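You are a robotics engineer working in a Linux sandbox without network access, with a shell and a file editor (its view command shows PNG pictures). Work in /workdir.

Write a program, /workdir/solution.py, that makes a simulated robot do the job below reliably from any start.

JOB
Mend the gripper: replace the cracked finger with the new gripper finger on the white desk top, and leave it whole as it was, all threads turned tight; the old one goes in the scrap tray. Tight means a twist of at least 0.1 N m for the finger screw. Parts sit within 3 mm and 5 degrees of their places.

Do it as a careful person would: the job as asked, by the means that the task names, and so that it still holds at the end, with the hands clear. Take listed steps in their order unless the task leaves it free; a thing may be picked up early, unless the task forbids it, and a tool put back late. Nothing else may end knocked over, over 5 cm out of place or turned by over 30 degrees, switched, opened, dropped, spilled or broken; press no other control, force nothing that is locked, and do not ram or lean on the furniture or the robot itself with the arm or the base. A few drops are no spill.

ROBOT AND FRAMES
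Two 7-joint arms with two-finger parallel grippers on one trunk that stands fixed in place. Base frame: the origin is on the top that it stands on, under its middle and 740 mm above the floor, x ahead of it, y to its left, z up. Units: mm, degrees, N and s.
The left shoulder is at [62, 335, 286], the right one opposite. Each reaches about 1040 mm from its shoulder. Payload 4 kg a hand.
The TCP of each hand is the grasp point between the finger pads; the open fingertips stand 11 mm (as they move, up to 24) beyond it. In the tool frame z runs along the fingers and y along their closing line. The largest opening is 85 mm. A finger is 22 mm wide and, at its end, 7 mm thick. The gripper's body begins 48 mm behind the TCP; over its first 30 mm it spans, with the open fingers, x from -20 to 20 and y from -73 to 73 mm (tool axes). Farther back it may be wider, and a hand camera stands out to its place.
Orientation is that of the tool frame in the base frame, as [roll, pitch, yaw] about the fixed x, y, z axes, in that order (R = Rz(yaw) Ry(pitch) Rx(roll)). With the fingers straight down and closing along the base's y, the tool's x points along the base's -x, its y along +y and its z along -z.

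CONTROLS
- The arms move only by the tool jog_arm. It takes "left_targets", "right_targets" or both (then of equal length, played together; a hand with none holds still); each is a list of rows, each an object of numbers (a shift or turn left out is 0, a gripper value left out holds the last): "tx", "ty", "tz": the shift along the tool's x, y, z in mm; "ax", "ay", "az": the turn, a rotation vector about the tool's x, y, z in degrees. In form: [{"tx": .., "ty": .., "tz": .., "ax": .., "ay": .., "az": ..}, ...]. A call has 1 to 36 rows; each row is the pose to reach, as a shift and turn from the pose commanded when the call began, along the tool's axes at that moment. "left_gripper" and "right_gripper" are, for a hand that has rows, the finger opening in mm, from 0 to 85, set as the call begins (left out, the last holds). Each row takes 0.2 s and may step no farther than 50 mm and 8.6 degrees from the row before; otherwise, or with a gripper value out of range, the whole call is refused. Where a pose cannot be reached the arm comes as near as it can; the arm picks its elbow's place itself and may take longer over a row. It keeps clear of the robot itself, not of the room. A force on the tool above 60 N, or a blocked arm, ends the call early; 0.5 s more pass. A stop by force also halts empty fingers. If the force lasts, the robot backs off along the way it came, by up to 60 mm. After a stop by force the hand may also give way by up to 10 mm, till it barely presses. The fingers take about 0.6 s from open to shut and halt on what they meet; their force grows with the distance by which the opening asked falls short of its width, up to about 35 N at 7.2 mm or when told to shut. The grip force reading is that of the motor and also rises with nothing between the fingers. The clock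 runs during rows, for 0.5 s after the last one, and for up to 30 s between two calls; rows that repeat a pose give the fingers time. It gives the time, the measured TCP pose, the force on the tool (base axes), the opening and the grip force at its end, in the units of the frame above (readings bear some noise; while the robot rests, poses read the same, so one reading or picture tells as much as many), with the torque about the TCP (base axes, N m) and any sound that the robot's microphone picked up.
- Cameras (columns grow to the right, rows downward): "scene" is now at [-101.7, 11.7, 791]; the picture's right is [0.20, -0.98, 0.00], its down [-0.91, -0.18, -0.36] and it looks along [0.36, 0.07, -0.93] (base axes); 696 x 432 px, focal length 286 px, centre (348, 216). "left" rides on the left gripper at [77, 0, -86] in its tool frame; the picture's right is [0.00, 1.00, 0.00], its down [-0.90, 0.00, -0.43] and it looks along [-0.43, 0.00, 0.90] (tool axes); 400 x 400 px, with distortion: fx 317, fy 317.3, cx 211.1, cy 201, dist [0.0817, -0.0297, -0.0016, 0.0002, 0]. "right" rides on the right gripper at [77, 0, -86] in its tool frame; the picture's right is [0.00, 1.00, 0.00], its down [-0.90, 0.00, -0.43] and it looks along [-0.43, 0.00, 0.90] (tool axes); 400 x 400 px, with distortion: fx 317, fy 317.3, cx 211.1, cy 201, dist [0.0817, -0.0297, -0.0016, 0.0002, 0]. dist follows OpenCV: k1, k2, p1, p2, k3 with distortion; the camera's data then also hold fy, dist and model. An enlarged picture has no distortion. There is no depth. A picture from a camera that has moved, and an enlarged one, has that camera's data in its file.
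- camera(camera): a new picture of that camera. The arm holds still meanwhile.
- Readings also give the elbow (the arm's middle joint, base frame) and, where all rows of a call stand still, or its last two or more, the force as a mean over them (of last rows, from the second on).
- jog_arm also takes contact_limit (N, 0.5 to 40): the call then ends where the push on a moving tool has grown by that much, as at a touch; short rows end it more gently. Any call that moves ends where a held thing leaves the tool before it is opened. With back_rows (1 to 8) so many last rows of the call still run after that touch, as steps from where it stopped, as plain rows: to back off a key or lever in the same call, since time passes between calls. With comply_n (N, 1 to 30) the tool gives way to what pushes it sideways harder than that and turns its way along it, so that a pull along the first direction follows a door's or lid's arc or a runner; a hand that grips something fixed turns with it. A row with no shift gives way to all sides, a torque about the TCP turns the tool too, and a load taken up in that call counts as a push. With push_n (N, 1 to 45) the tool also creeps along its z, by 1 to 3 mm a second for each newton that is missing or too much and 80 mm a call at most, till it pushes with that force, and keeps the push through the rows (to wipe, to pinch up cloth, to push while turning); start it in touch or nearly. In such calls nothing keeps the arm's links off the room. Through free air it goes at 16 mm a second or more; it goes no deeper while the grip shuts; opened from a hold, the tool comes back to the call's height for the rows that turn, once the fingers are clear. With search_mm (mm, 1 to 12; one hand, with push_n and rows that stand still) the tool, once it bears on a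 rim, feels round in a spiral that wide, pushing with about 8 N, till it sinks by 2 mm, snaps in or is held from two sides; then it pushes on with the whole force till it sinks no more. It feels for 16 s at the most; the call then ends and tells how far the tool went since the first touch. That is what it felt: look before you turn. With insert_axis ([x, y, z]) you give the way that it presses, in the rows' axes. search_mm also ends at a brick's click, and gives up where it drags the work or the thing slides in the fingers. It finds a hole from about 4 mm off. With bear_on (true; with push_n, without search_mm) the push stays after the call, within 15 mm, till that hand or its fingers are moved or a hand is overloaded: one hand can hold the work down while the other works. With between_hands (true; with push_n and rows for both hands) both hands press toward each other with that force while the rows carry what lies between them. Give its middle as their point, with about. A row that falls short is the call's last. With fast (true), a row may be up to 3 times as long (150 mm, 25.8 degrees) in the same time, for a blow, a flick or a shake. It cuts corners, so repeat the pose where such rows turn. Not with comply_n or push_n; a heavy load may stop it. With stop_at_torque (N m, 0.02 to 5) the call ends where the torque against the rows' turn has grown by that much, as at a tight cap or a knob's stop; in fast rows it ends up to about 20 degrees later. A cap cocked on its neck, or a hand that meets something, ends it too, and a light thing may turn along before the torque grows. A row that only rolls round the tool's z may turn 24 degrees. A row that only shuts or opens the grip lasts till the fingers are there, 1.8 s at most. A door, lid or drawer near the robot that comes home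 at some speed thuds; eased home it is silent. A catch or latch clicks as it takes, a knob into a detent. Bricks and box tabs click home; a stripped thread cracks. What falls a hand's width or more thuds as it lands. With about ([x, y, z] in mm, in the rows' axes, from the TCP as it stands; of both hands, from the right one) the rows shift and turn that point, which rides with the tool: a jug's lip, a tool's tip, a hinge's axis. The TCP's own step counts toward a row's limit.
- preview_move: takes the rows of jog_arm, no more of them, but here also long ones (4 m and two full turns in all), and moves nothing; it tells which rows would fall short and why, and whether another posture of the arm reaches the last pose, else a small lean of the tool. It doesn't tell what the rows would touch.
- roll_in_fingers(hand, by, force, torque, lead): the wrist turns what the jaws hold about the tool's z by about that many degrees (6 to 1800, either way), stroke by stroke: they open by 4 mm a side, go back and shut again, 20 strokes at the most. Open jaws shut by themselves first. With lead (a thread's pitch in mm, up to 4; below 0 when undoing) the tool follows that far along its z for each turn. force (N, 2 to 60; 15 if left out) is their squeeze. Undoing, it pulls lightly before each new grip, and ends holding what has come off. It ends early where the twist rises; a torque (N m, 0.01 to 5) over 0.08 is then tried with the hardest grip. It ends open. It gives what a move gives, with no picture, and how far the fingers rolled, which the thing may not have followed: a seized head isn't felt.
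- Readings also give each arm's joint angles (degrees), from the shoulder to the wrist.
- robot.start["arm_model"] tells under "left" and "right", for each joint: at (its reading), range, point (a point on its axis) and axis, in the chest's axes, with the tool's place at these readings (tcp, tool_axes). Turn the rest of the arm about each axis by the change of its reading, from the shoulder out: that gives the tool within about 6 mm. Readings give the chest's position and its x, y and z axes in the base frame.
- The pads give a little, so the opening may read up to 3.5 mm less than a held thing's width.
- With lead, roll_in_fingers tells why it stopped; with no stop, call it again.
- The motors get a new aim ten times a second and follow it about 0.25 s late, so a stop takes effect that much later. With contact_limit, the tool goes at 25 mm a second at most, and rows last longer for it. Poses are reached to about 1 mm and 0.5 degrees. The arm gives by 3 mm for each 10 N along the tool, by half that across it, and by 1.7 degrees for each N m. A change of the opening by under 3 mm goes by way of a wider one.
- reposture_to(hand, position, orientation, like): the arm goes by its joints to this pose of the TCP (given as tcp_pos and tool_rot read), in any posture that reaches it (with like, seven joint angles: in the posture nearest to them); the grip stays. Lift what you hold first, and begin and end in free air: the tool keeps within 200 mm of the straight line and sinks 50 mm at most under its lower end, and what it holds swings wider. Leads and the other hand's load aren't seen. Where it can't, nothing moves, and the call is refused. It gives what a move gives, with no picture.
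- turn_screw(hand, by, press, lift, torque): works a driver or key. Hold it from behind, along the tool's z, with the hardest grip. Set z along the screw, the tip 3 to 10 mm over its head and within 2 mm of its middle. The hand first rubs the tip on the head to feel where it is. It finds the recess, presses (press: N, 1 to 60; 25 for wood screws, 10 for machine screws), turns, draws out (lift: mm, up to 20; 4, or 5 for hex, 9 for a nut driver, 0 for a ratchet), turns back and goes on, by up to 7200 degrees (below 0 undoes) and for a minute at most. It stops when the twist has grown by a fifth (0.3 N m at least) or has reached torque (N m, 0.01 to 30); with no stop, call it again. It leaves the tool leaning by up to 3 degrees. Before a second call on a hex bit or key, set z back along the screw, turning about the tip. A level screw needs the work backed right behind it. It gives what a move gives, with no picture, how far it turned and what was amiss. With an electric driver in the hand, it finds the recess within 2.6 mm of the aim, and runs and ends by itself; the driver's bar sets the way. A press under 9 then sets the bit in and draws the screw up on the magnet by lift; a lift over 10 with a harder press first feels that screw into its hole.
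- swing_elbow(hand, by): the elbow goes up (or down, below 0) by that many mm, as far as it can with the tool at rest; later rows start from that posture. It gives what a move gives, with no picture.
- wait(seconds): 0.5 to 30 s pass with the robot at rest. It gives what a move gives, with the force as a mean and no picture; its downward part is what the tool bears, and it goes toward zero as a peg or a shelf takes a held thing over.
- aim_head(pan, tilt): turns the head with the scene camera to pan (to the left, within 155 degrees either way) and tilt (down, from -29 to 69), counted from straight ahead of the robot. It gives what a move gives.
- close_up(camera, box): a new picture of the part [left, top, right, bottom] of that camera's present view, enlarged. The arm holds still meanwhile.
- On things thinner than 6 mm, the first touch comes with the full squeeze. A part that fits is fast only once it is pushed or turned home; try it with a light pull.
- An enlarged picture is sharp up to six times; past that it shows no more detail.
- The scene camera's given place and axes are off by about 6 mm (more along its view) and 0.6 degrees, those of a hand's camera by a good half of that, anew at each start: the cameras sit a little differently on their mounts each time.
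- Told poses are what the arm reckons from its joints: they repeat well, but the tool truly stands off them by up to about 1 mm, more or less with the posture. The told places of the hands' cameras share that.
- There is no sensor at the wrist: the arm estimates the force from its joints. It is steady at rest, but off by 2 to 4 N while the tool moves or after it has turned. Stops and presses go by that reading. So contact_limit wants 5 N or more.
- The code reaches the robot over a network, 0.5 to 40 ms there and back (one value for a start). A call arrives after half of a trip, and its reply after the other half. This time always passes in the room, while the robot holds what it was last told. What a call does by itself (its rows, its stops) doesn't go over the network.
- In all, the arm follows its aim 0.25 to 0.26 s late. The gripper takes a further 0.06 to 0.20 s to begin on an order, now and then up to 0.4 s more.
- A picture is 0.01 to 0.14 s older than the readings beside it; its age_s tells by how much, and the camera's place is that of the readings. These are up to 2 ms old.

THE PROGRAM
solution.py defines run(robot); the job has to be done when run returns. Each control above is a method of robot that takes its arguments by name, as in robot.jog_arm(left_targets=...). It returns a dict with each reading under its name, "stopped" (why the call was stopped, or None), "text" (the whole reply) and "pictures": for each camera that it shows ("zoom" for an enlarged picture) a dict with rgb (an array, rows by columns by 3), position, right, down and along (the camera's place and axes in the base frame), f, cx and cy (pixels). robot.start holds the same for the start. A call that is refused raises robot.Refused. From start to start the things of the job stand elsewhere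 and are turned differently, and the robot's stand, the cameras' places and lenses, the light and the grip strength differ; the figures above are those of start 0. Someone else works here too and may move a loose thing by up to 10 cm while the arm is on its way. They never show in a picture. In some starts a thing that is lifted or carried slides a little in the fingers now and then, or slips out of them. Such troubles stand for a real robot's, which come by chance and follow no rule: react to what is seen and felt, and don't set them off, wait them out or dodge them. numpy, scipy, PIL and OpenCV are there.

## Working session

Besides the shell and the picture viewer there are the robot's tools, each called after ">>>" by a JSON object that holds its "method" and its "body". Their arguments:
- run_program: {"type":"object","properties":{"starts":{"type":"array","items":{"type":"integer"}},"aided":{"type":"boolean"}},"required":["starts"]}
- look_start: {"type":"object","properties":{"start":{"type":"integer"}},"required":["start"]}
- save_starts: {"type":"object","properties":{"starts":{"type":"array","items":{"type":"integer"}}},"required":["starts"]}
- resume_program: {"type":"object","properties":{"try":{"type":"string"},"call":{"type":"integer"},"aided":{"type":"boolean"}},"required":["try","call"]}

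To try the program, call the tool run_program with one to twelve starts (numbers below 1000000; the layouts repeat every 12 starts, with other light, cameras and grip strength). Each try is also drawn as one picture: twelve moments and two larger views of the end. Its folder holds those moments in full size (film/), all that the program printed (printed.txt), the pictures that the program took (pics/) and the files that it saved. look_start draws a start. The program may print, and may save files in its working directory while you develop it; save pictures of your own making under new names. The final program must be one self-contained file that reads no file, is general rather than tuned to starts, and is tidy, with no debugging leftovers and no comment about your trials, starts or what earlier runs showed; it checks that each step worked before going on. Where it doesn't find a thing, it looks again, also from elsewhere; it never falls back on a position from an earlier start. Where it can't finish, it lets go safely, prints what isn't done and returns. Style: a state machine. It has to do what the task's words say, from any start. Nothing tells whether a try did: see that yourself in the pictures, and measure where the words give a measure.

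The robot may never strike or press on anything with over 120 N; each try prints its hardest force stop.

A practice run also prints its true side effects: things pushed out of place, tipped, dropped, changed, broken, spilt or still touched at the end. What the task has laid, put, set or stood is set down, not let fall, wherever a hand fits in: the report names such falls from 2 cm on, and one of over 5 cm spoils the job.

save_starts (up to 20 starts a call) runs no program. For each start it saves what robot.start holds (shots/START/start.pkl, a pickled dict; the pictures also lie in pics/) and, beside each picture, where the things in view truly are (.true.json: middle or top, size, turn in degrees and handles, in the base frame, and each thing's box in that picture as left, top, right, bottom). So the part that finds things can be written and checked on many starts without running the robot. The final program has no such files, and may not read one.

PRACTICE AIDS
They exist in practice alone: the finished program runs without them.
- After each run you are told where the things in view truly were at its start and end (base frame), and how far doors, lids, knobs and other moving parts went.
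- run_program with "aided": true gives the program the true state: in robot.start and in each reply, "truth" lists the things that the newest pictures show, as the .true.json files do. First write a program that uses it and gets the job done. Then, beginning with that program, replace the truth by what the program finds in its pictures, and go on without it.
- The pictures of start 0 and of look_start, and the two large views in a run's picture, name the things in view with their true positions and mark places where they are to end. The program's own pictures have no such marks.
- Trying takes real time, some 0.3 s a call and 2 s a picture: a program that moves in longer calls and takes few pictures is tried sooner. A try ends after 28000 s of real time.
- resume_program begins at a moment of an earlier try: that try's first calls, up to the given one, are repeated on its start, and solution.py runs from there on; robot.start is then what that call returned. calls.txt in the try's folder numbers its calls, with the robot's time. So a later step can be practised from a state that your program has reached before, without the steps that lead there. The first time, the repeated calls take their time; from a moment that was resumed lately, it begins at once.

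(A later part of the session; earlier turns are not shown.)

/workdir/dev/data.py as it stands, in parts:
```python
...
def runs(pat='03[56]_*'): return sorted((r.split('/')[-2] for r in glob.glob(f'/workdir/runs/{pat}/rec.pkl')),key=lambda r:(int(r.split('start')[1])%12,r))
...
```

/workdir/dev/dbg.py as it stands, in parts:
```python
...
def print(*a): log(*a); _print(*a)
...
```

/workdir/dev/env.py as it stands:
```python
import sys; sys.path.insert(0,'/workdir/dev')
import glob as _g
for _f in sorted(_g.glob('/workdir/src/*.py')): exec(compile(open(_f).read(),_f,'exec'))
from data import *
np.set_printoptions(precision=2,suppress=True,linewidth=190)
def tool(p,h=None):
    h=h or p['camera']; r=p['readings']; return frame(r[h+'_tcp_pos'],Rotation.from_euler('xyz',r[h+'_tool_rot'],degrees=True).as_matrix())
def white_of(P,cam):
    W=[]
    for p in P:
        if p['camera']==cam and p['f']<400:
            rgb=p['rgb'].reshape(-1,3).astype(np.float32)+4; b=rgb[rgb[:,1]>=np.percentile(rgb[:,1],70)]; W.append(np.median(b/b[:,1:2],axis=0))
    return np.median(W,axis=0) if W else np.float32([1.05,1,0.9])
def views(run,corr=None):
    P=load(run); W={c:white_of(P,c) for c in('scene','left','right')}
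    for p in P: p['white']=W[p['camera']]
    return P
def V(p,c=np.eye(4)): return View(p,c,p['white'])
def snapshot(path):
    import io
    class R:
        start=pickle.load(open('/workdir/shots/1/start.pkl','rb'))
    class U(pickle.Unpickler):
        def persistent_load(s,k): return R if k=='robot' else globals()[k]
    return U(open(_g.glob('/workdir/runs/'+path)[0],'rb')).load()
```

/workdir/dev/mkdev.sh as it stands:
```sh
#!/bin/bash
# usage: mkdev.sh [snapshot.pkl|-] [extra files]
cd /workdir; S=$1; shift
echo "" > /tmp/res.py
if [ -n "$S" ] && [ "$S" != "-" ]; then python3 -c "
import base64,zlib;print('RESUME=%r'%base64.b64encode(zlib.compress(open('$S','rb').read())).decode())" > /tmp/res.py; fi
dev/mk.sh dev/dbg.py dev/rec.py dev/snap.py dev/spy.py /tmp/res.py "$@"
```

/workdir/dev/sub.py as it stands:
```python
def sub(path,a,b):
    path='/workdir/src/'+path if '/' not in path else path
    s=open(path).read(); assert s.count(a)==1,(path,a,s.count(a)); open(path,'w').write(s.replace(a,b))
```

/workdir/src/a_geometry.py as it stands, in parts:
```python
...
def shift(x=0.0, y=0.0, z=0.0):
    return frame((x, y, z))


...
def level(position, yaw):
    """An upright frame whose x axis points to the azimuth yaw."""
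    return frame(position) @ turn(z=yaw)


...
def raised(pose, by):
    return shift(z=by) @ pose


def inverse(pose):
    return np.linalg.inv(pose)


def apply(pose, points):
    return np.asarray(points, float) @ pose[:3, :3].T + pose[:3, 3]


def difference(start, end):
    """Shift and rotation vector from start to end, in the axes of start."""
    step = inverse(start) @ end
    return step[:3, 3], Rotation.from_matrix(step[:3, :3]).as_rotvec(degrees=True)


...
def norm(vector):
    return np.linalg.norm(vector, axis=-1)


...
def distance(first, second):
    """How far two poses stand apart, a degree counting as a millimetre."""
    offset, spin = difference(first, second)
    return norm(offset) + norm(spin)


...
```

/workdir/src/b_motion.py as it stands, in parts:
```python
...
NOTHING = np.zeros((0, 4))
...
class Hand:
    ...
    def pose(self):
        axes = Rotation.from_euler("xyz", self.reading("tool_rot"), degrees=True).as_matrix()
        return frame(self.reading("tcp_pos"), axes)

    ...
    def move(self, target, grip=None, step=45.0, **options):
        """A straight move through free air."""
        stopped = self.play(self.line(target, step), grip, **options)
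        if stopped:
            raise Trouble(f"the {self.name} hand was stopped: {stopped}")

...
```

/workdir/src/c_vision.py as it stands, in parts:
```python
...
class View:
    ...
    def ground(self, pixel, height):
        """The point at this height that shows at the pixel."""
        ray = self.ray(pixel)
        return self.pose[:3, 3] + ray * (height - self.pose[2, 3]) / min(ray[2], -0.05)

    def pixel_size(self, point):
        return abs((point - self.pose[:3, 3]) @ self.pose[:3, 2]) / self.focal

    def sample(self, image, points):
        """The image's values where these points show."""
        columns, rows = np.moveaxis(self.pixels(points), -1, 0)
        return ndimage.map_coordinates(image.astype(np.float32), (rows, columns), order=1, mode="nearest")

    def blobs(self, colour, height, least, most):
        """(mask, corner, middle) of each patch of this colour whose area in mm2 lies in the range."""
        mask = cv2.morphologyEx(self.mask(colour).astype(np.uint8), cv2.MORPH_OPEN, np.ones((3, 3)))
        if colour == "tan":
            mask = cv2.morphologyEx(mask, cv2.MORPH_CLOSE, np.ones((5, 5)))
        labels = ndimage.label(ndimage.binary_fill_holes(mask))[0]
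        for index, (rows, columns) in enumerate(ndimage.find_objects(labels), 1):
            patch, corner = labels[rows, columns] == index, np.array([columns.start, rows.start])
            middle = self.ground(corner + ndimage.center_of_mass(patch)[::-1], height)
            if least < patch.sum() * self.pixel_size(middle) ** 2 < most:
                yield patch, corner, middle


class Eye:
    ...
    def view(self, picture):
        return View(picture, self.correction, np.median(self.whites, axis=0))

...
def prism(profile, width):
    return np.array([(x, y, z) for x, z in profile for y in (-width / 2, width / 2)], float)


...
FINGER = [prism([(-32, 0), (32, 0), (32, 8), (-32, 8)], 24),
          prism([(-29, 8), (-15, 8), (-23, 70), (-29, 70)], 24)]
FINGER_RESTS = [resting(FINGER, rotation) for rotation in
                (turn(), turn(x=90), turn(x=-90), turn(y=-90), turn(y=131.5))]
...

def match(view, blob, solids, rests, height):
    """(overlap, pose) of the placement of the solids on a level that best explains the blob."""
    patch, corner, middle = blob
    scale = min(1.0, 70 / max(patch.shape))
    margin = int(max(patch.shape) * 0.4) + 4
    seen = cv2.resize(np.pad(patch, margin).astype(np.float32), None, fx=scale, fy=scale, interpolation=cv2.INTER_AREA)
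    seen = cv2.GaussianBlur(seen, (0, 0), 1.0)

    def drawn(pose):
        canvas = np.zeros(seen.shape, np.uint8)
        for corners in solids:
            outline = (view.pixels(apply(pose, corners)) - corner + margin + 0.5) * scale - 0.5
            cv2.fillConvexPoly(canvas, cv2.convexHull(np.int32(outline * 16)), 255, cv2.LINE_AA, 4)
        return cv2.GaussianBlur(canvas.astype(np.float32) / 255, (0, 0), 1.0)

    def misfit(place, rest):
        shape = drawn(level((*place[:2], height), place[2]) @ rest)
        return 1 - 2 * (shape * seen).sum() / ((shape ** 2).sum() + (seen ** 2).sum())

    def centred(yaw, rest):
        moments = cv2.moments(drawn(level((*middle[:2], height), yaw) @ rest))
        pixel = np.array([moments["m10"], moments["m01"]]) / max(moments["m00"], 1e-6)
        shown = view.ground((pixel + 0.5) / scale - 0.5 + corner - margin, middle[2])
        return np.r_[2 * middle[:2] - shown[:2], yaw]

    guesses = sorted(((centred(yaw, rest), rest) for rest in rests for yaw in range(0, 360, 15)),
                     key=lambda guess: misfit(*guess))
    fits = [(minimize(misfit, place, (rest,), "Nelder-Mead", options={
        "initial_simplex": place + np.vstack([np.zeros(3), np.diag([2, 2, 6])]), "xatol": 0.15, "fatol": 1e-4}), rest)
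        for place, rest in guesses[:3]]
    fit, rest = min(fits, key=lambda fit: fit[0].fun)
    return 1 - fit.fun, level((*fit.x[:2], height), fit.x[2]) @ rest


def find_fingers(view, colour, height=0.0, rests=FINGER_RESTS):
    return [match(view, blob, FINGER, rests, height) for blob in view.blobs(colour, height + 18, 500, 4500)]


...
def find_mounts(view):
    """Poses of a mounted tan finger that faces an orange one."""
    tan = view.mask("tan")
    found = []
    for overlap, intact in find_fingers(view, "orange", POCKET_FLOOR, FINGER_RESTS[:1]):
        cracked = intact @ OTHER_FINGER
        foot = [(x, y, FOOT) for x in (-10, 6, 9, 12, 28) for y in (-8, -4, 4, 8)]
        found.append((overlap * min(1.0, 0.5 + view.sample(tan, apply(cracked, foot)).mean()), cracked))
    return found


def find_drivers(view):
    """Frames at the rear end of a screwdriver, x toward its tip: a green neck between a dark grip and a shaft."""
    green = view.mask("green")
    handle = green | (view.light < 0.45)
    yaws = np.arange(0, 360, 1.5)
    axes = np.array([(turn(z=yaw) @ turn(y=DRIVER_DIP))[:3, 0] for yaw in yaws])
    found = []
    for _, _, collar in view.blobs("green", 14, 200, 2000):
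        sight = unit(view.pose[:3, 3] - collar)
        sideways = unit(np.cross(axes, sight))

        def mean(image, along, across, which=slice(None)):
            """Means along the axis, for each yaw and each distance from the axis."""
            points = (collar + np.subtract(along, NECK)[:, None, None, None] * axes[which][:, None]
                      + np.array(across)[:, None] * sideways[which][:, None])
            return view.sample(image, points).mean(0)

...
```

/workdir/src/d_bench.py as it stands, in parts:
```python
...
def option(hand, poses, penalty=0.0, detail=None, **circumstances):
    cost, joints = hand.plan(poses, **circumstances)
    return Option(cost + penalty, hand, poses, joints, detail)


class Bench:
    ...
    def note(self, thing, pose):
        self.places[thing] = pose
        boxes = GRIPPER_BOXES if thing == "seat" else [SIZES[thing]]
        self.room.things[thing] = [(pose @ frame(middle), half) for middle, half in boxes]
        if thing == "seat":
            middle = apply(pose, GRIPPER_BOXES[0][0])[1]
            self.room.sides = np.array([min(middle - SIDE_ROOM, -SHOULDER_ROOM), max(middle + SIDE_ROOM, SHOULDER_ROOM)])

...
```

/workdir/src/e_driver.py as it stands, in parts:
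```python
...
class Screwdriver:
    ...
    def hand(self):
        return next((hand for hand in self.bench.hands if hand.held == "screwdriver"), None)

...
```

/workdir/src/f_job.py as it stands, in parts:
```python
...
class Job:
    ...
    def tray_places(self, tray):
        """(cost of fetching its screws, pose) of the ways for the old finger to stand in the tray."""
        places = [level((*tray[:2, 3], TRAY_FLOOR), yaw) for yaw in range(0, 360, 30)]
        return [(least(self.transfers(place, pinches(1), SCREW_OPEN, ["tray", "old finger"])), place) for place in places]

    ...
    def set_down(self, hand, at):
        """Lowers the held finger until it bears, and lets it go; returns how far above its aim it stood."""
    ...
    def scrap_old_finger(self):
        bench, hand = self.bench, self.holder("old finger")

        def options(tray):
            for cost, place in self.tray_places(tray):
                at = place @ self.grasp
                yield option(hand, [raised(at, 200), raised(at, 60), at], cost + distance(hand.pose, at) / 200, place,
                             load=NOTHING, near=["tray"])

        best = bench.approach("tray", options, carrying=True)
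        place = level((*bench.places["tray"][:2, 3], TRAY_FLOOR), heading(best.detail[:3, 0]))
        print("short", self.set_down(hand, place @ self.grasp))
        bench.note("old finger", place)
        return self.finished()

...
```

View /workdir/pics/m.png

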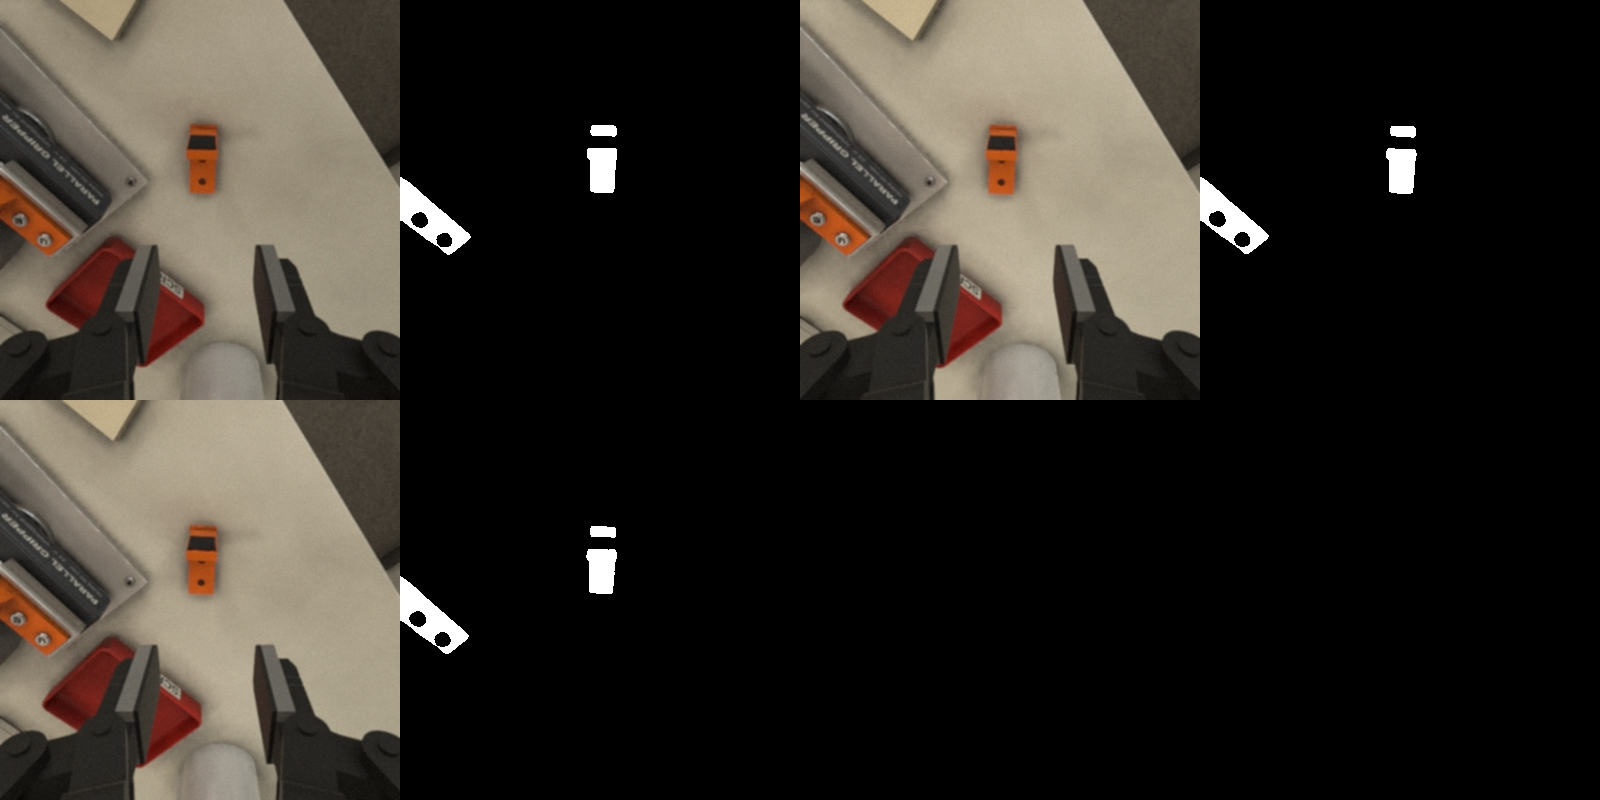

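```bash
cd /workdir; cat > /tmp/e.py <<'E'
import sys; sys.path.insert(0,'dev')
from sub import sub
sub('c_vision.py','''    def blobs(self, colour, height, least, most):
        """(mask, corner, middle) of each patch of this colour whose area in mm2 lies in the range."""
        mask = cv2.morphologyEx(self.mask(colour).astype(np.uint8), cv2.MORPH_OPEN, np.ones((3, 3)))
        if colour == "tan":
            mask = cv2.morphologyEx(mask, cv2.MORPH_CLOSE, np.ones((5, 5)))
        labels = ndimage.label(ndimage.binary_fill_holes(mask))[0]
        for index, (rows, columns) in enumerate(ndimage.find_objects(labels), 1):
            patch, corner = labels[rows, columns] == index, np.array([columns.start, rows.start])
            middle = self.ground(corner + ndimage.center_of_mass(patch)[::-1], height)
            if least < patch.sum() * self.pixel_size(middle) ** 2 < most:
                yield patch, corner, middle
''','''    def blobs(self, colour, height, least, most, span=0.0):
        """(pixels, middle) of each patch of this colour whose area in mm2 lies in the range.

        Two patches within span of each other with something dark between them also count as one."""
        mask = cv2.morphologyEx(self.mask(colour).astype(np.uint8), cv2.MORPH_OPEN, np.ones((3, 3)))
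        if colour == "tan":
            mask = cv2.morphologyEx(mask, cv2.MORPH_CLOSE, np.ones((5, 5)))
        labels = ndimage.label(ndimage.binary_fill_holes(mask))[0]

        def within(patches, smallest):
            blobs = [(pixels, self.ground(pixels.mean(0), height)) for pixels in patches]
            return [(pixels, middle) for pixels, middle in blobs if smallest < len(pixels) * self.pixel_size(middle) ** 2 < most]

        pieces = within([np.c_[where[::-1]] for where in ndimage.value_indices(labels, ignore_value=0).values()], least / 6)
        pairs = [np.vstack([one, other]) for (one, here), (other, there) in itertools.combinations(pieces, 2)
                 if norm(here - there) < span and self.sample(self.light, np.linspace(here, there, 20)).min() < 0.38]
        return within([pixels for pixels, _ in pieces] + pairs, least)
''')
sub('c_vision.py','''FINGER_RESTS = [''','''PAD = prism([(-31.6, 39), (-29, 39), (-29, 70), (-31.6, 70)], 23)      # black, on the upright's front
FINGER_RESTS = [''')
sub('c_vision.py','''def match(view, blob, solids, rests, height):
    """(overlap, pose) of the placement of the solids on a level that best explains the blob."""
    patch, corner, middle = blob
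    scale = min(1.0, 70 / max(patch.shape))
    margin = int(max(patch.shape) * 0.4) + 4
    seen = cv2.resize(np.pad(patch, margin).astype(np.float32), None, fx=scale, fy=scale, interpolation=cv2.INTER_AREA)
    seen = cv2.GaussianBlur(seen, (0, 0), 1.0)

    def drawn(pose):
        canvas = np.zeros(seen.shape, np.uint8)
        for corners in solids:
            outline = (view.pixels(apply(pose, corners)) - corner + margin + 0.5) * scale - 0.5
            cv2.fillConvexPoly(canvas, cv2.convexHull(np.int32(outline * 16)), 255, cv2.LINE_AA, 4)
        return cv2.GaussianBlur(canvas.astype(np.float32) / 255, (0, 0), 1.0)
''','''def match(view, blob, solids, rests, height, pad=None):
    """(overlap, pose) of the placement of the solids on a level that best explains the blob."""
    pixels, middle = blob
    size = np.ptp(pixels, axis=0) + 1
    scale, margin = min(1.0, 70 / size.max()), int(size.max() * 0.4) + 4
    corner = pixels.min(0) - margin
    seen = np.zeros(size[::-1] + 2 * margin, np.float32)
    seen[tuple((pixels - corner).T[::-1])] = 1
    seen = cv2.GaussianBlur(cv2.resize(seen, None, fx=scale, fy=scale, interpolation=cv2.INTER_AREA), (0, 0), 1.0)

    def drawn(pose):
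        canvas = np.zeros(seen.shape, np.uint8)
        parts = [(corners, 255) for corners in solids]
        if pad is not None and (view.pose[:3, 3] - pose[:3, 3]) @ pose[:3, 0] < pad[:, 0].min():
            parts.append((pad, 0))
        for corners, shade in parts:
            outline = (view.pixels(apply(pose, corners)) - corner + 0.5) * scale - 0.5
            cv2.fillConvexPoly(canvas, cv2.convexHull(np.int32(outline * 16)), shade, cv2.LINE_AA, 4)
        return cv2.GaussianBlur(canvas.astype(np.float32) / 255, (0, 0), 1.0)
''')
sub('c_vision.py','scale - 0.5 + corner - margin, middle[2])','scale - 0.5 + corner, middle[2])')
sub('c_vision.py','''[match(view, blob, FINGER, rests, height) for blob in view.blobs(colour, height + 18, 500, 4500)]''','''[match(view, blob, FINGER, rests, height, PAD) for blob in view.blobs(colour, height + 18, 500, 4500, 75)]''')
sub('c_vision.py','for _, _, collar in view.blobs','for _, collar in view.blobs')
E
cp -r src /tmp/src_old; python3 /tmp/e.py; python3 -c "import scipy;print(scipy.__version__)"
cat > dev/v6.py <<'E'
exec(open('/workdir/dev/env.py').read())
import sys,time
rs=sum((runs(p) for p in sys.argv[1:]),[])
for r in rs:
    for p in views(r):
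        if p['camera']=='scene' or not p['truth'] or p['control']!='close_up': continue
        v=V(p)
        for t in p['truth']:
            if 'finger' not in t['name'] or 'screw' in t['name'] or t['foot_top_z'][0]>80 or t['tilt']>2: continue
            h=t['foot_top_z'][0]; pose=level((*t['centre'][:2],h),t['yaw'])
            px=v.pixels(apply(pose,np.vstack(FINGER)))
            if px.min()<0 or px.max()>400 or px[:,1].max()>250 and p['f']<400: continue
            t0=time.time(); F=find_fingers(v,'tan' if 'crack' in t['name'] else 'orange',h,FINGER_RESTS if h<10 else FINGER_RESTS[:1])
            F=[f for f in F if norm(f[1][:2,3]-pose[:2,3])<60]
            cam=apply(inverse(pose),v.pose[:3,3])
            if F:
                s,q=max(F,key=lambda f:f[0]); o,a=difference(pose,q)
                print(r,p['n'],t['name'][:5],h,'f%.0f'%p['f'],'cam',cam.round(),'score %.2f'%s,o.round(1),a.round(),len(F),'%.1fs'%(time.time()-t0))
            else: print(r,p['n'],t['name'][:5],h,'cam',cam.round(),'NONE')
E
python3 dev/v6.py '041*' '039*' | head -70
```

```text
1.16.1
041_start47 233 gripp 0.0 f326 cam [-93.   3. 291.] score 0.95 [ 2.4 -1.1  0. ] [ 0.  0. -1.] 2 0.2s
041_start47 243 gripp 0.0 f326 cam [-93.   3. 292.] score 0.95 [ 2.4 -0.9  0. ] [ 0.  0. -0.] 2 0.2s
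041_start47 252 gripp 0.0 f326 cam [-93.   2. 292.] score 0.95 [ 2.4 -1.1  0. ] [ 0.  0. -0.] 2 0.2s
041_start47 261 gripp 0.0 f326 cam [-94.   4. 291.] score 0.95 [ 2.4 -1.   0. ] [ 0.  0. -1.] 2 0.2s
041_start47 270 gripp 0.0 f326 cam [-93.   2. 292.] score 0.95 [ 2.8 -0.9  0. ] [ 0.  0. -0.] 2 0.2s
041_start47 279 gripp 0.0 f326 cam [-93.   3. 292.] score 0.95 [ 2.3 -1.   0. ] [ 0.  0. -1.] 2 0.2s
039_start37 13 crack 74.0 f326 cam [212. 264. 443.] score 0.97 [-2.5 -5.8  0. ] [ 0.  0. -4.] 1 0.1s
039_start37 15 crack 74.0 f660 cam [-15.  70. 256.] score 1.00 [ 1.4 -2.   0. ] [ 0.  0. -0.] 1 0.0s
039_start37 29 crack 74.0 f663 cam [ -4.  75. 256.] score 0.99 [-1.9  5.   0. ] [ 0.  0. -1.] 1 0.0s
039_start39 12 gripp 0.0 f326 cam [-46. 185. 517.] score 0.96 [-1.9 -0.6  0. ] [0. 0. 1.] 1 0.1s
039_start39 14 gripp 0.0 f326 cam [-46. 185. 517.] score 0.96 [-2.3 -0.5  0. ] [0. 0. 2.] 1 0.1s
039_start39 17 crack 74.0 f663 cam [ -1.  67. 257.] score 0.99 [3.5 1.6 0. ] [ 0.  0. -1.] 1 0.0s
039_start43 14 crack 74.0 f663 cam [ -7.  66. 257.] score 0.98 [ 0.  -3.6  0. ] [ 0.  0. -1.] 1 0.0s
039_start43 27 crack 74.0 f659 cam [ -4.  76. 256.] score 0.99 [ 0.6 -4.7  0. ] [ 0.  0. -0.] 1 0.0s
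039_start47 13 gripp 0.0 f326 cam [-11. 297. 516.] score 0.94 [-3.4 10.9 12. ] [90. -4. -4.] 1 0.1s
039_start47 15 crack 74.0 f660 cam [-12. -71. 256.] score 0.99 [1.5 1.7 0. ] [0. 0. 0.] 1 0.0s
039_start47 28 crack 74.0 f662 cam [ -4. -75. 256.] score 0.99 [ 0.5 -1.9  0. ] [0. 0. 1.] 1 0.0s
```

```bash
cd /workdir; cat > /tmp/e.py <<'E'
import sys; sys.path.insert(0,'dev')
from sub import sub
sub('c_vision.py','''    guesses = sorted(((centred(yaw, rest), rest) for rest in rests for yaw in range(0, 360, 15)),
                     key=lambda guess: misfit(*guess))
    fits = [(minimize(misfit, place, (rest,), "Nelder-Mead", options={
        "initial_simplex": place + np.vstack([np.zeros(3), np.diag([2, 2, 6])]), "xatol": 0.15, "fatol": 1e-4}), rest)
        for place, rest in guesses[:3]]
    fit, rest = min(fits, key=lambda fit: fit[0].fun)
    return 1 - fit.fun, level((*fit.x[:2], height), fit.x[2]) @ rest
''','''    found = []
    for rest in rests:
        guesses = sorted((centred(yaw, rest) for yaw in range(0, 360, 15)), key=lambda place: misfit(place, rest))
        for place in guesses[:3 if rest is rests[0] else 2]:
            fit = minimize(misfit, place, (rest,), "Nelder-Mead", options={
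                "initial_simplex": place + np.vstack([np.zeros(3), np.diag([2, 2, 6])]), "xatol": 0.15, "fatol": 1e-4})
            doubt = 0 if rest is rests[0] else 0.025
            found.append((1 - fit.fun - doubt, level((*fit.x[:2], height), fit.x[2]) @ rest))
    return max(found, key=lambda each: each[0])
''')
sub('f_job.py','''            for cost, place in self.tray_places(tray):
                at = place @ self.grasp
                yield option(hand, [raised(at, 200), raised(at, 60), at], cost + distance(hand.pose, at) / 200, place,
                             load=NOTHING, near=["tray"])
''','''            for (cost, place), aside in itertools.product(self.tray_places(tray), (-110, 110)):
                at = place @ self.grasp
                poses = [raised(at @ shift(y=aside), 200), raised(at, 140), raised(at, 60), at]
                yield option(hand, poses, cost + distance(hand.pose, poses[0]) / 200, place, load=NOTHING, near=["tray"])
''')
sub('f_job.py','''        print("short", self.set_down(hand, place @ self.grasp))
        bench.note("old finger", place)
''','''        hand.move(raised(place @ self.grasp, 140))
        print("short", self.set_down(hand, place @ self.grasp))
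        bench.note("old finger", place)
''')
E
python3 /tmp/e.py; python3 dev/v6.py '039*47'; dev/mkdev.sh runs/041_start47/snap_0230_take_new_finger.pkl
```

```text
039_start47 13 gripp 0.0 f326 cam [-11. 297. 516.] score 0.94 [-5.   1.5  0. ] [ 0.  0. -5.] 1 0.3s
039_start47 15 crack 74.0 f660 cam [-12. -71. 256.] score 0.99 [1.5 1.7 0. ] [0. 0. 0.] 1 0.0s
039_start47 28 crack 74.0 f662 cam [ -4. -75. 256.] score 0.99 [ 0.5 -1.9  0. ] [0. 0. 1.] 1 0.0s
```

>>> {"method": "resume_program", "body": {"try": "041_start47", "call": 230, "aided": true}}

```text
start 47: the program ran to its end; ended at 978 s after 222 calls; force stops 0; side effects: none; picture: runs/042_start47/film.png
truly, at the start (base frame, mm): gripper finger middle [222.0, -95.0, 35.0], turned -131.0 degrees; gripper finger middle [110.0, -29.0, 109.0], turned -90.0 degrees; cracked finger middle [110.0, 69.0, 109.0], turned 90.0 degrees; scrap tray top [53.0, -170.0, 4.0], turned 95.0 degrees; screw holder middle [244.0, 67.0, 7.0], turned 103.0 degrees; cross screwdriver middle [226.0, 225.0, 15.0], turned 161.0 degrees
truly, at the end (base frame, mm): gripper finger middle [110.0, 69.0, 109.0], turned 90.0 degrees; gripper finger middle [110.0, -29.0, 109.0], turned -90.0 degrees; finger screw middle [110.0, -27.0, 77.0], turned 90.0 degrees; finger screw middle [110.0, -49.0, 77.0], turned 90.0 degrees; finger screw middle [110.0, 67.0, 77.0], turned 106.0 degrees; finger screw middle [110.0, 89.0, 77.0], turned 18.0 degrees; cracked finger middle [53.0, -171.0, 39.0], turned -150.0 degrees; scrap tray top [53.0, -170.0, 4.0], turned 95.0 degrees; cross screwdriver middle [228.0, 222.0, 15.0], turned 160.0 degrees
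== take_new_finger call 230 t 511 cpu 1
== fit_new_finger call 239 t 520 cpu 2
short 0.30000000000001137
== align_new_finger call 247 t 535 cpu 2
holes [[ 0.24 -0.04  0.  ]
 [ 0.18 -0.04  0.  ]] [0.57 0.54]
== take_screw call 249 t 540 cpu 2
heads [[2.32 0.36 8.  ]
 [1.92 0.64 8.  ]] [0.47 0.44]
== set_screw call 261 t 556 cpu 3
try 0 0 0.2999999999999966
in -0.9999999999999991
== take_screw call 271 t 576 cpu 3
heads [[ 3.57  1.26  8.  ]
 [ 1.76 -0.27  8.  ]] [0.11 0.4 ]
== set_screw call 282 t 595 cpu 4
   REFUSED reposture_to reposture_to was refused: it found no way there; nothing moved
try 0 0 0.20000000000000293
in -0.5999999999999941
== tighten_screws call 291 t 613 cpu 5
TIP [ -4.36  -0.53 155.84] azimuth 89.89668027392571
AIM 1 [-0.08  0.11  0.  ]
AIM 0 [0.08 0.13 0.  ]
AIM 1 [0.26 0.51 0.  ]
== inspect call 434 t 934 cpu 6
== pass_driver_back call 434 t 934 cpu 6
== lay_driver call 444 t 956 cpu 6
== inspect call 450 t 970 cpu 7
end call 451 t 977.7
```

View /workdir/runs/042_start47/film.png

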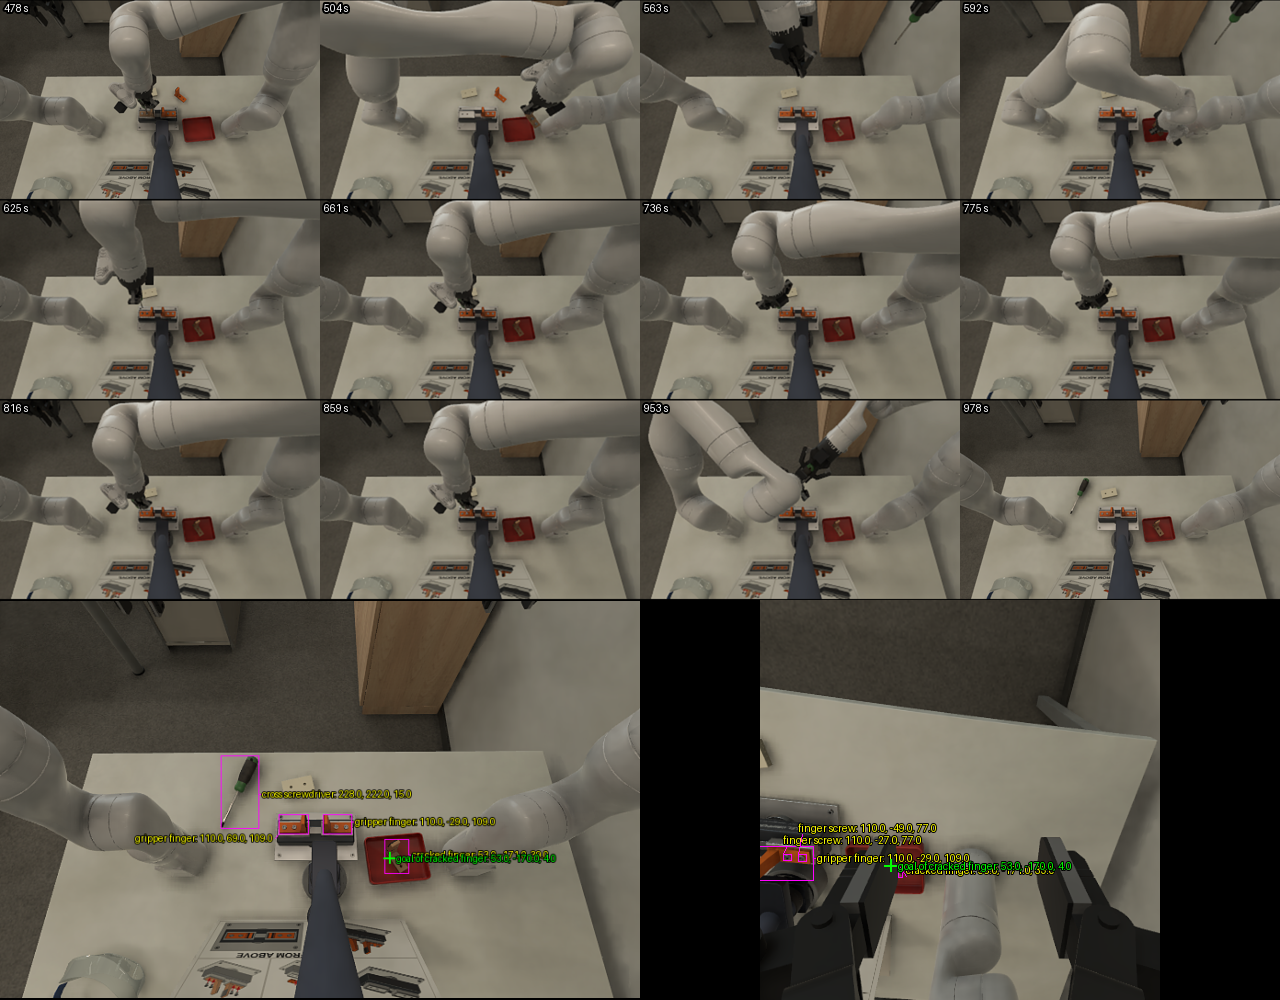

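```bash
cd /workdir; grep -n "STROKE\|^AIM\|^TIP\|STOP" runs/042_start47/log.txt | cut -c1-230 | head -90; cat runs/042_start47/printed.txt | tail -5
```

```text
99:  300 jog_a t 632.4 r [102.6, 78.5, 237.9] [179.8, -1.4, 90.0] F [1.1, -1.7, 0.3] op 32.0 37.7 q [82, 17, -3, 100, 1, 62, 5]  STOP stopped in row 10 (right hand): the force on the tool changed by as much as was asked; the comma
103:TIP [ -4.36  -0.53 155.84] azimuth 89.89668027392571
107:AIM 1 [-0.08  0.11  0.  ]
112:STROKE h 5.20 stop False swing -49 torque [0.29 0.03 0.17] tip [ -4.36  -0.53 155.84] place [-0.08  0.11  0.  ] room 121
117:STROKE h 4.90 stop False swing -49 torque [-0.14 -0.09 -0.01] tip [ -4.36  -0.53 155.84] place [-0.08  0.11  0.  ] room 121
122:STROKE h 4.50 stop False swing -49 torque [ 0.17 -0.13  0.15] tip [ -4.36  -0.53 155.84] place [-0.08  0.11  0.  ] room 122
127:STROKE h 4.40 stop False swing -49 torque [ 0.23 -0.5   0.11] tip [ -4.36  -0.53 155.84] place [-0.08  0.11  0.  ] room 119
132:STROKE h 4.20 stop False swing -49 torque [0.14 0.07 0.13] tip [ -4.36  -0.53 155.84] place [-0.08  0.11  0.  ] room 121
137:STROKE h 3.90 stop False swing -49 torque [ 0.42 -0.17  0.1 ] tip [ -4.36  -0.53 155.84] place [-0.08  0.11  0.  ] room 121
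142:STROKE h 3.50 stop False swing -49 torque [ 0.17 -0.28  0.11] tip [ -4.36  -0.53 155.84] place [-0.08  0.11  0.  ] room 119
147:STROKE h 3.40 stop False swing -49 torque [ 0.23 -0.26  0.17] tip [ -4.36  -0.53 155.84] place [-0.08  0.11  0.  ] room 119
152:STROKE h 3.20 stop False swing -49 torque [ 0.04  0.21 -0.01] tip [ -4.36  -0.53 155.84] place [-0.08  0.11  0.  ] room 121
157:AIM 0 [0.08 0.13 0.  ]
162:STROKE h 5.10 stop False swing -49 torque [-0.11 -0.13  0.19] tip [ -4.36  -0.53 155.84] place [0.08 0.13 0.  ] room 118
167:STROKE h 4.80 stop False swing -49 torque [ 0.11 -0.05  0.02] tip [ -4.36  -0.53 155.84] place [0.08 0.13 0.  ] room 116
172:STROKE h 4.60 stop False swing -49 torque [-0.01 -0.1   0.12] tip [ -4.36  -0.53 155.84] place [0.08 0.13 0.  ] room 116
177:STROKE h 4.40 stop False swing -49 torque [-0.06 -0.22  0.1 ] tip [ -4.36  -0.53 155.84] place [0.08 0.13 0.  ] room 116
182:STROKE h 4.10 stop False swing -49 torque [ 0.09 -0.15  0.15] tip [ -4.36  -0.53 155.84] place [0.08 0.13 0.  ] room 114
187:STROKE h 4.00 stop False swing -49 torque [ 0.28 -0.37  0.19] tip [ -4.36  -0.53 155.84] place [0.08 0.13 0.  ] room 114
192:STROKE h 3.70 stop False swing -49 torque [-0.13 -0.29  0.13] tip [ -4.36  -0.53 155.84] place [0.08 0.13 0.  ] room 114
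197:STROKE h 3.60 stop False swing -49 torque [ 0.17 -0.18  0.13] tip [ -4.36  -0.53 155.84] place [0.08 0.13 0.  ] room 115
202:STROKE h 3.20 stop False swing -49 torque [ 0.25 -0.42  0.28] tip [ -4.36  -0.53 155.84] place [0.08 0.13 0.  ] room 113
207:STROKE h 2.80 stop False swing -49 torque [ 0.27 -0.46  0.14] tip [ -4.36  -0.53 155.84] place [0.08 0.13 0.  ] room 113
212:STROKE h 2.50 stop False swing -49 torque [ 0.15  0.05 -0.01] tip [ -4.36  -0.53 155.84] place [0.08 0.13 0.  ] room 114
217:STROKE h 2.50 stop False swing -49 torque [ 0.06 -0.18  0.07] tip [ -4.36  -0.53 155.84] place [0.08 0.13 0.  ] room 112
222:STROKE h 2.20 stop False swing -49 torque [ 0.   -0.05  0.05] tip [ -4.36  -0.53 155.84] place [0.08 0.13 0.  ] room 110
227:STROKE h 2.00 stop False swing -49 torque [ 0.05 -0.34  0.15] tip [ -4.36  -0.53 155.84] place [0.08 0.13 0.  ] room 109
232:STROKE h 1.60 stop False swing -49 torque [ 0.27 -0.43  0.19] tip [ -4.36  -0.53 155.84] place [0.08 0.13 0.  ] room 110
237:STROKE h 1.30 stop False swing -49 torque [ 0.12 -0.35  0.18] tip [ -4.36  -0.53 155.84] place [0.08 0.13 0.  ] room 110
242:STROKE h 1.00 stop False swing -49 torque [-0.01 -0.62  0.13] tip [ -4.36  -0.53 155.84] place [0.08 0.13 0.  ] room 109
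247:STROKE h 1.00 stop False swing -49 torque [-0.14 -0.45  0.18] tip [ -4.36  -0.53 155.84] place [0.08 0.13 0.  ] room 108
251:  393 jog_a t 849.0 r [108.5, 89.9, 238.9] [179.6, -1.8, 115.2] F [0.1, 0.6, 0.1] op 31.6 35.3 q [89, 18, 8, 98, -4, 62, 36]  STOP stopped in row 4 (right hand): the torque grew by the amount asked; the commanded pose is now t
252:STROKE h 1.00 stop True swing 25 torque [ 0.02 -0.03 -0.01] tip [ -4.36  -0.53 155.84] place [0.08 0.13 0.  ] room 127
256:  396 jog_a t 853.1 r [109.8, 89.7, 238.9] [179.9, -2.1, 105.1] F [-0.7, -0.8, 0.3] op 31.6 35.0 q [90, 18, 10, 98, -4, 62, 26]  STOP stopped in row 6 (right hand): the torque grew by the amount asked; the commanded pose is no
257:STROKE h 1.00 stop True swing 15 torque [ 0.31 -0.17 -0.04] tip [ -4.36  -0.53 155.84] place [0.08 0.13 0.  ] room 127
262:AIM 1 [0.26 0.51 0.  ]
267:STROKE h 2.80 stop False swing -49 torque [ 0.43 -0.22  0.05] tip [ -4.36  -0.53 155.84] place [0.26 0.51 0.  ] room 116
272:STROKE h 2.70 stop False swing -49 torque [ 0.17 -0.29  0.11] tip [ -4.36  -0.53 155.84] place [0.26 0.51 0.  ] room 116
277:STROKE h 2.50 stop False swing -49 torque [ 0.23 -0.43  0.05] tip [ -4.36  -0.53 155.84] place [0.26 0.51 0.  ] room 117
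282:STROKE h 2.11 stop False swing -49 torque [ 0.14 -0.4   0.15] tip [ -4.36  -0.53 155.84] place [0.26 0.51 0.  ] room 114
287:STROKE h 2.00 stop False swing -49 torque [ 0.11 -0.35 -0.06] tip [ -4.36  -0.53 155.84] place [0.26 0.51 0.  ] room 116
292:STROKE h 1.50 stop False swing -49 torque [ 0.28 -0.21  0.18] tip [ -4.36  -0.53 155.84] place [0.26 0.51 0.  ] room 114
297:STROKE h 1.40 stop False swing -49 torque [ 0.34 -0.26  0.16] tip [ -4.36  -0.53 155.84] place [0.26 0.51 0.  ] room 115
302:STROKE h 1.10 stop False swing -49 torque [ 0.37 -0.14  0.01] tip [ -4.36  -0.53 155.84] place [0.26 0.51 0.  ] room 112
307:STROKE h 0.91 stop False swing -49 torque [ 0.32 -0.12  0.2 ] tip [ -4.36  -0.53 155.84] place [0.26 0.51 0.  ] room 111
311:  430 jog_a t 929.3 r [108.7, 68.1, 238.8] [179.6, -1.7, 109.4] F [-1.3, -0.8, -0.5] op 31.6 34.6 q [95, 15, 16, 102, -5, 61, 32]  STOP stopped in row 5 (right hand): the torque grew by the amount asked; the commanded pose is 
312:STROKE h 0.90 stop True swing 20 torque [-0.09 -0.04  0.04] tip [ -4.36  -0.53 155.84] place [0.26 0.51 0.  ] room 126
316:  433 jog_a t 933.6 r [108.9, 68.2, 238.8] [179.6, -1.8, 103.8] F [-1.1, -0.7, -1.2] op 31.6 35.0 q [93, 15, 13, 102, -4, 61, 26]  STOP stopped in row 6 (right hand): the torque grew by the amount asked; the commanded pose is 
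317:STROKE h 0.90 stop True swing 14 torque [ 0.2  -0.05 -0.03] tip [ -4.36  -0.53 155.84] place [0.26 0.51 0.  ] room 125
== inspect call 434 t 934 cpu 6
== pass_driver_back call 434 t 934 cpu 6
== lay_driver call 444 t 956 cpu 6
== inspect call 450 t 970 cpu 7
end call 451 t 977.7
```

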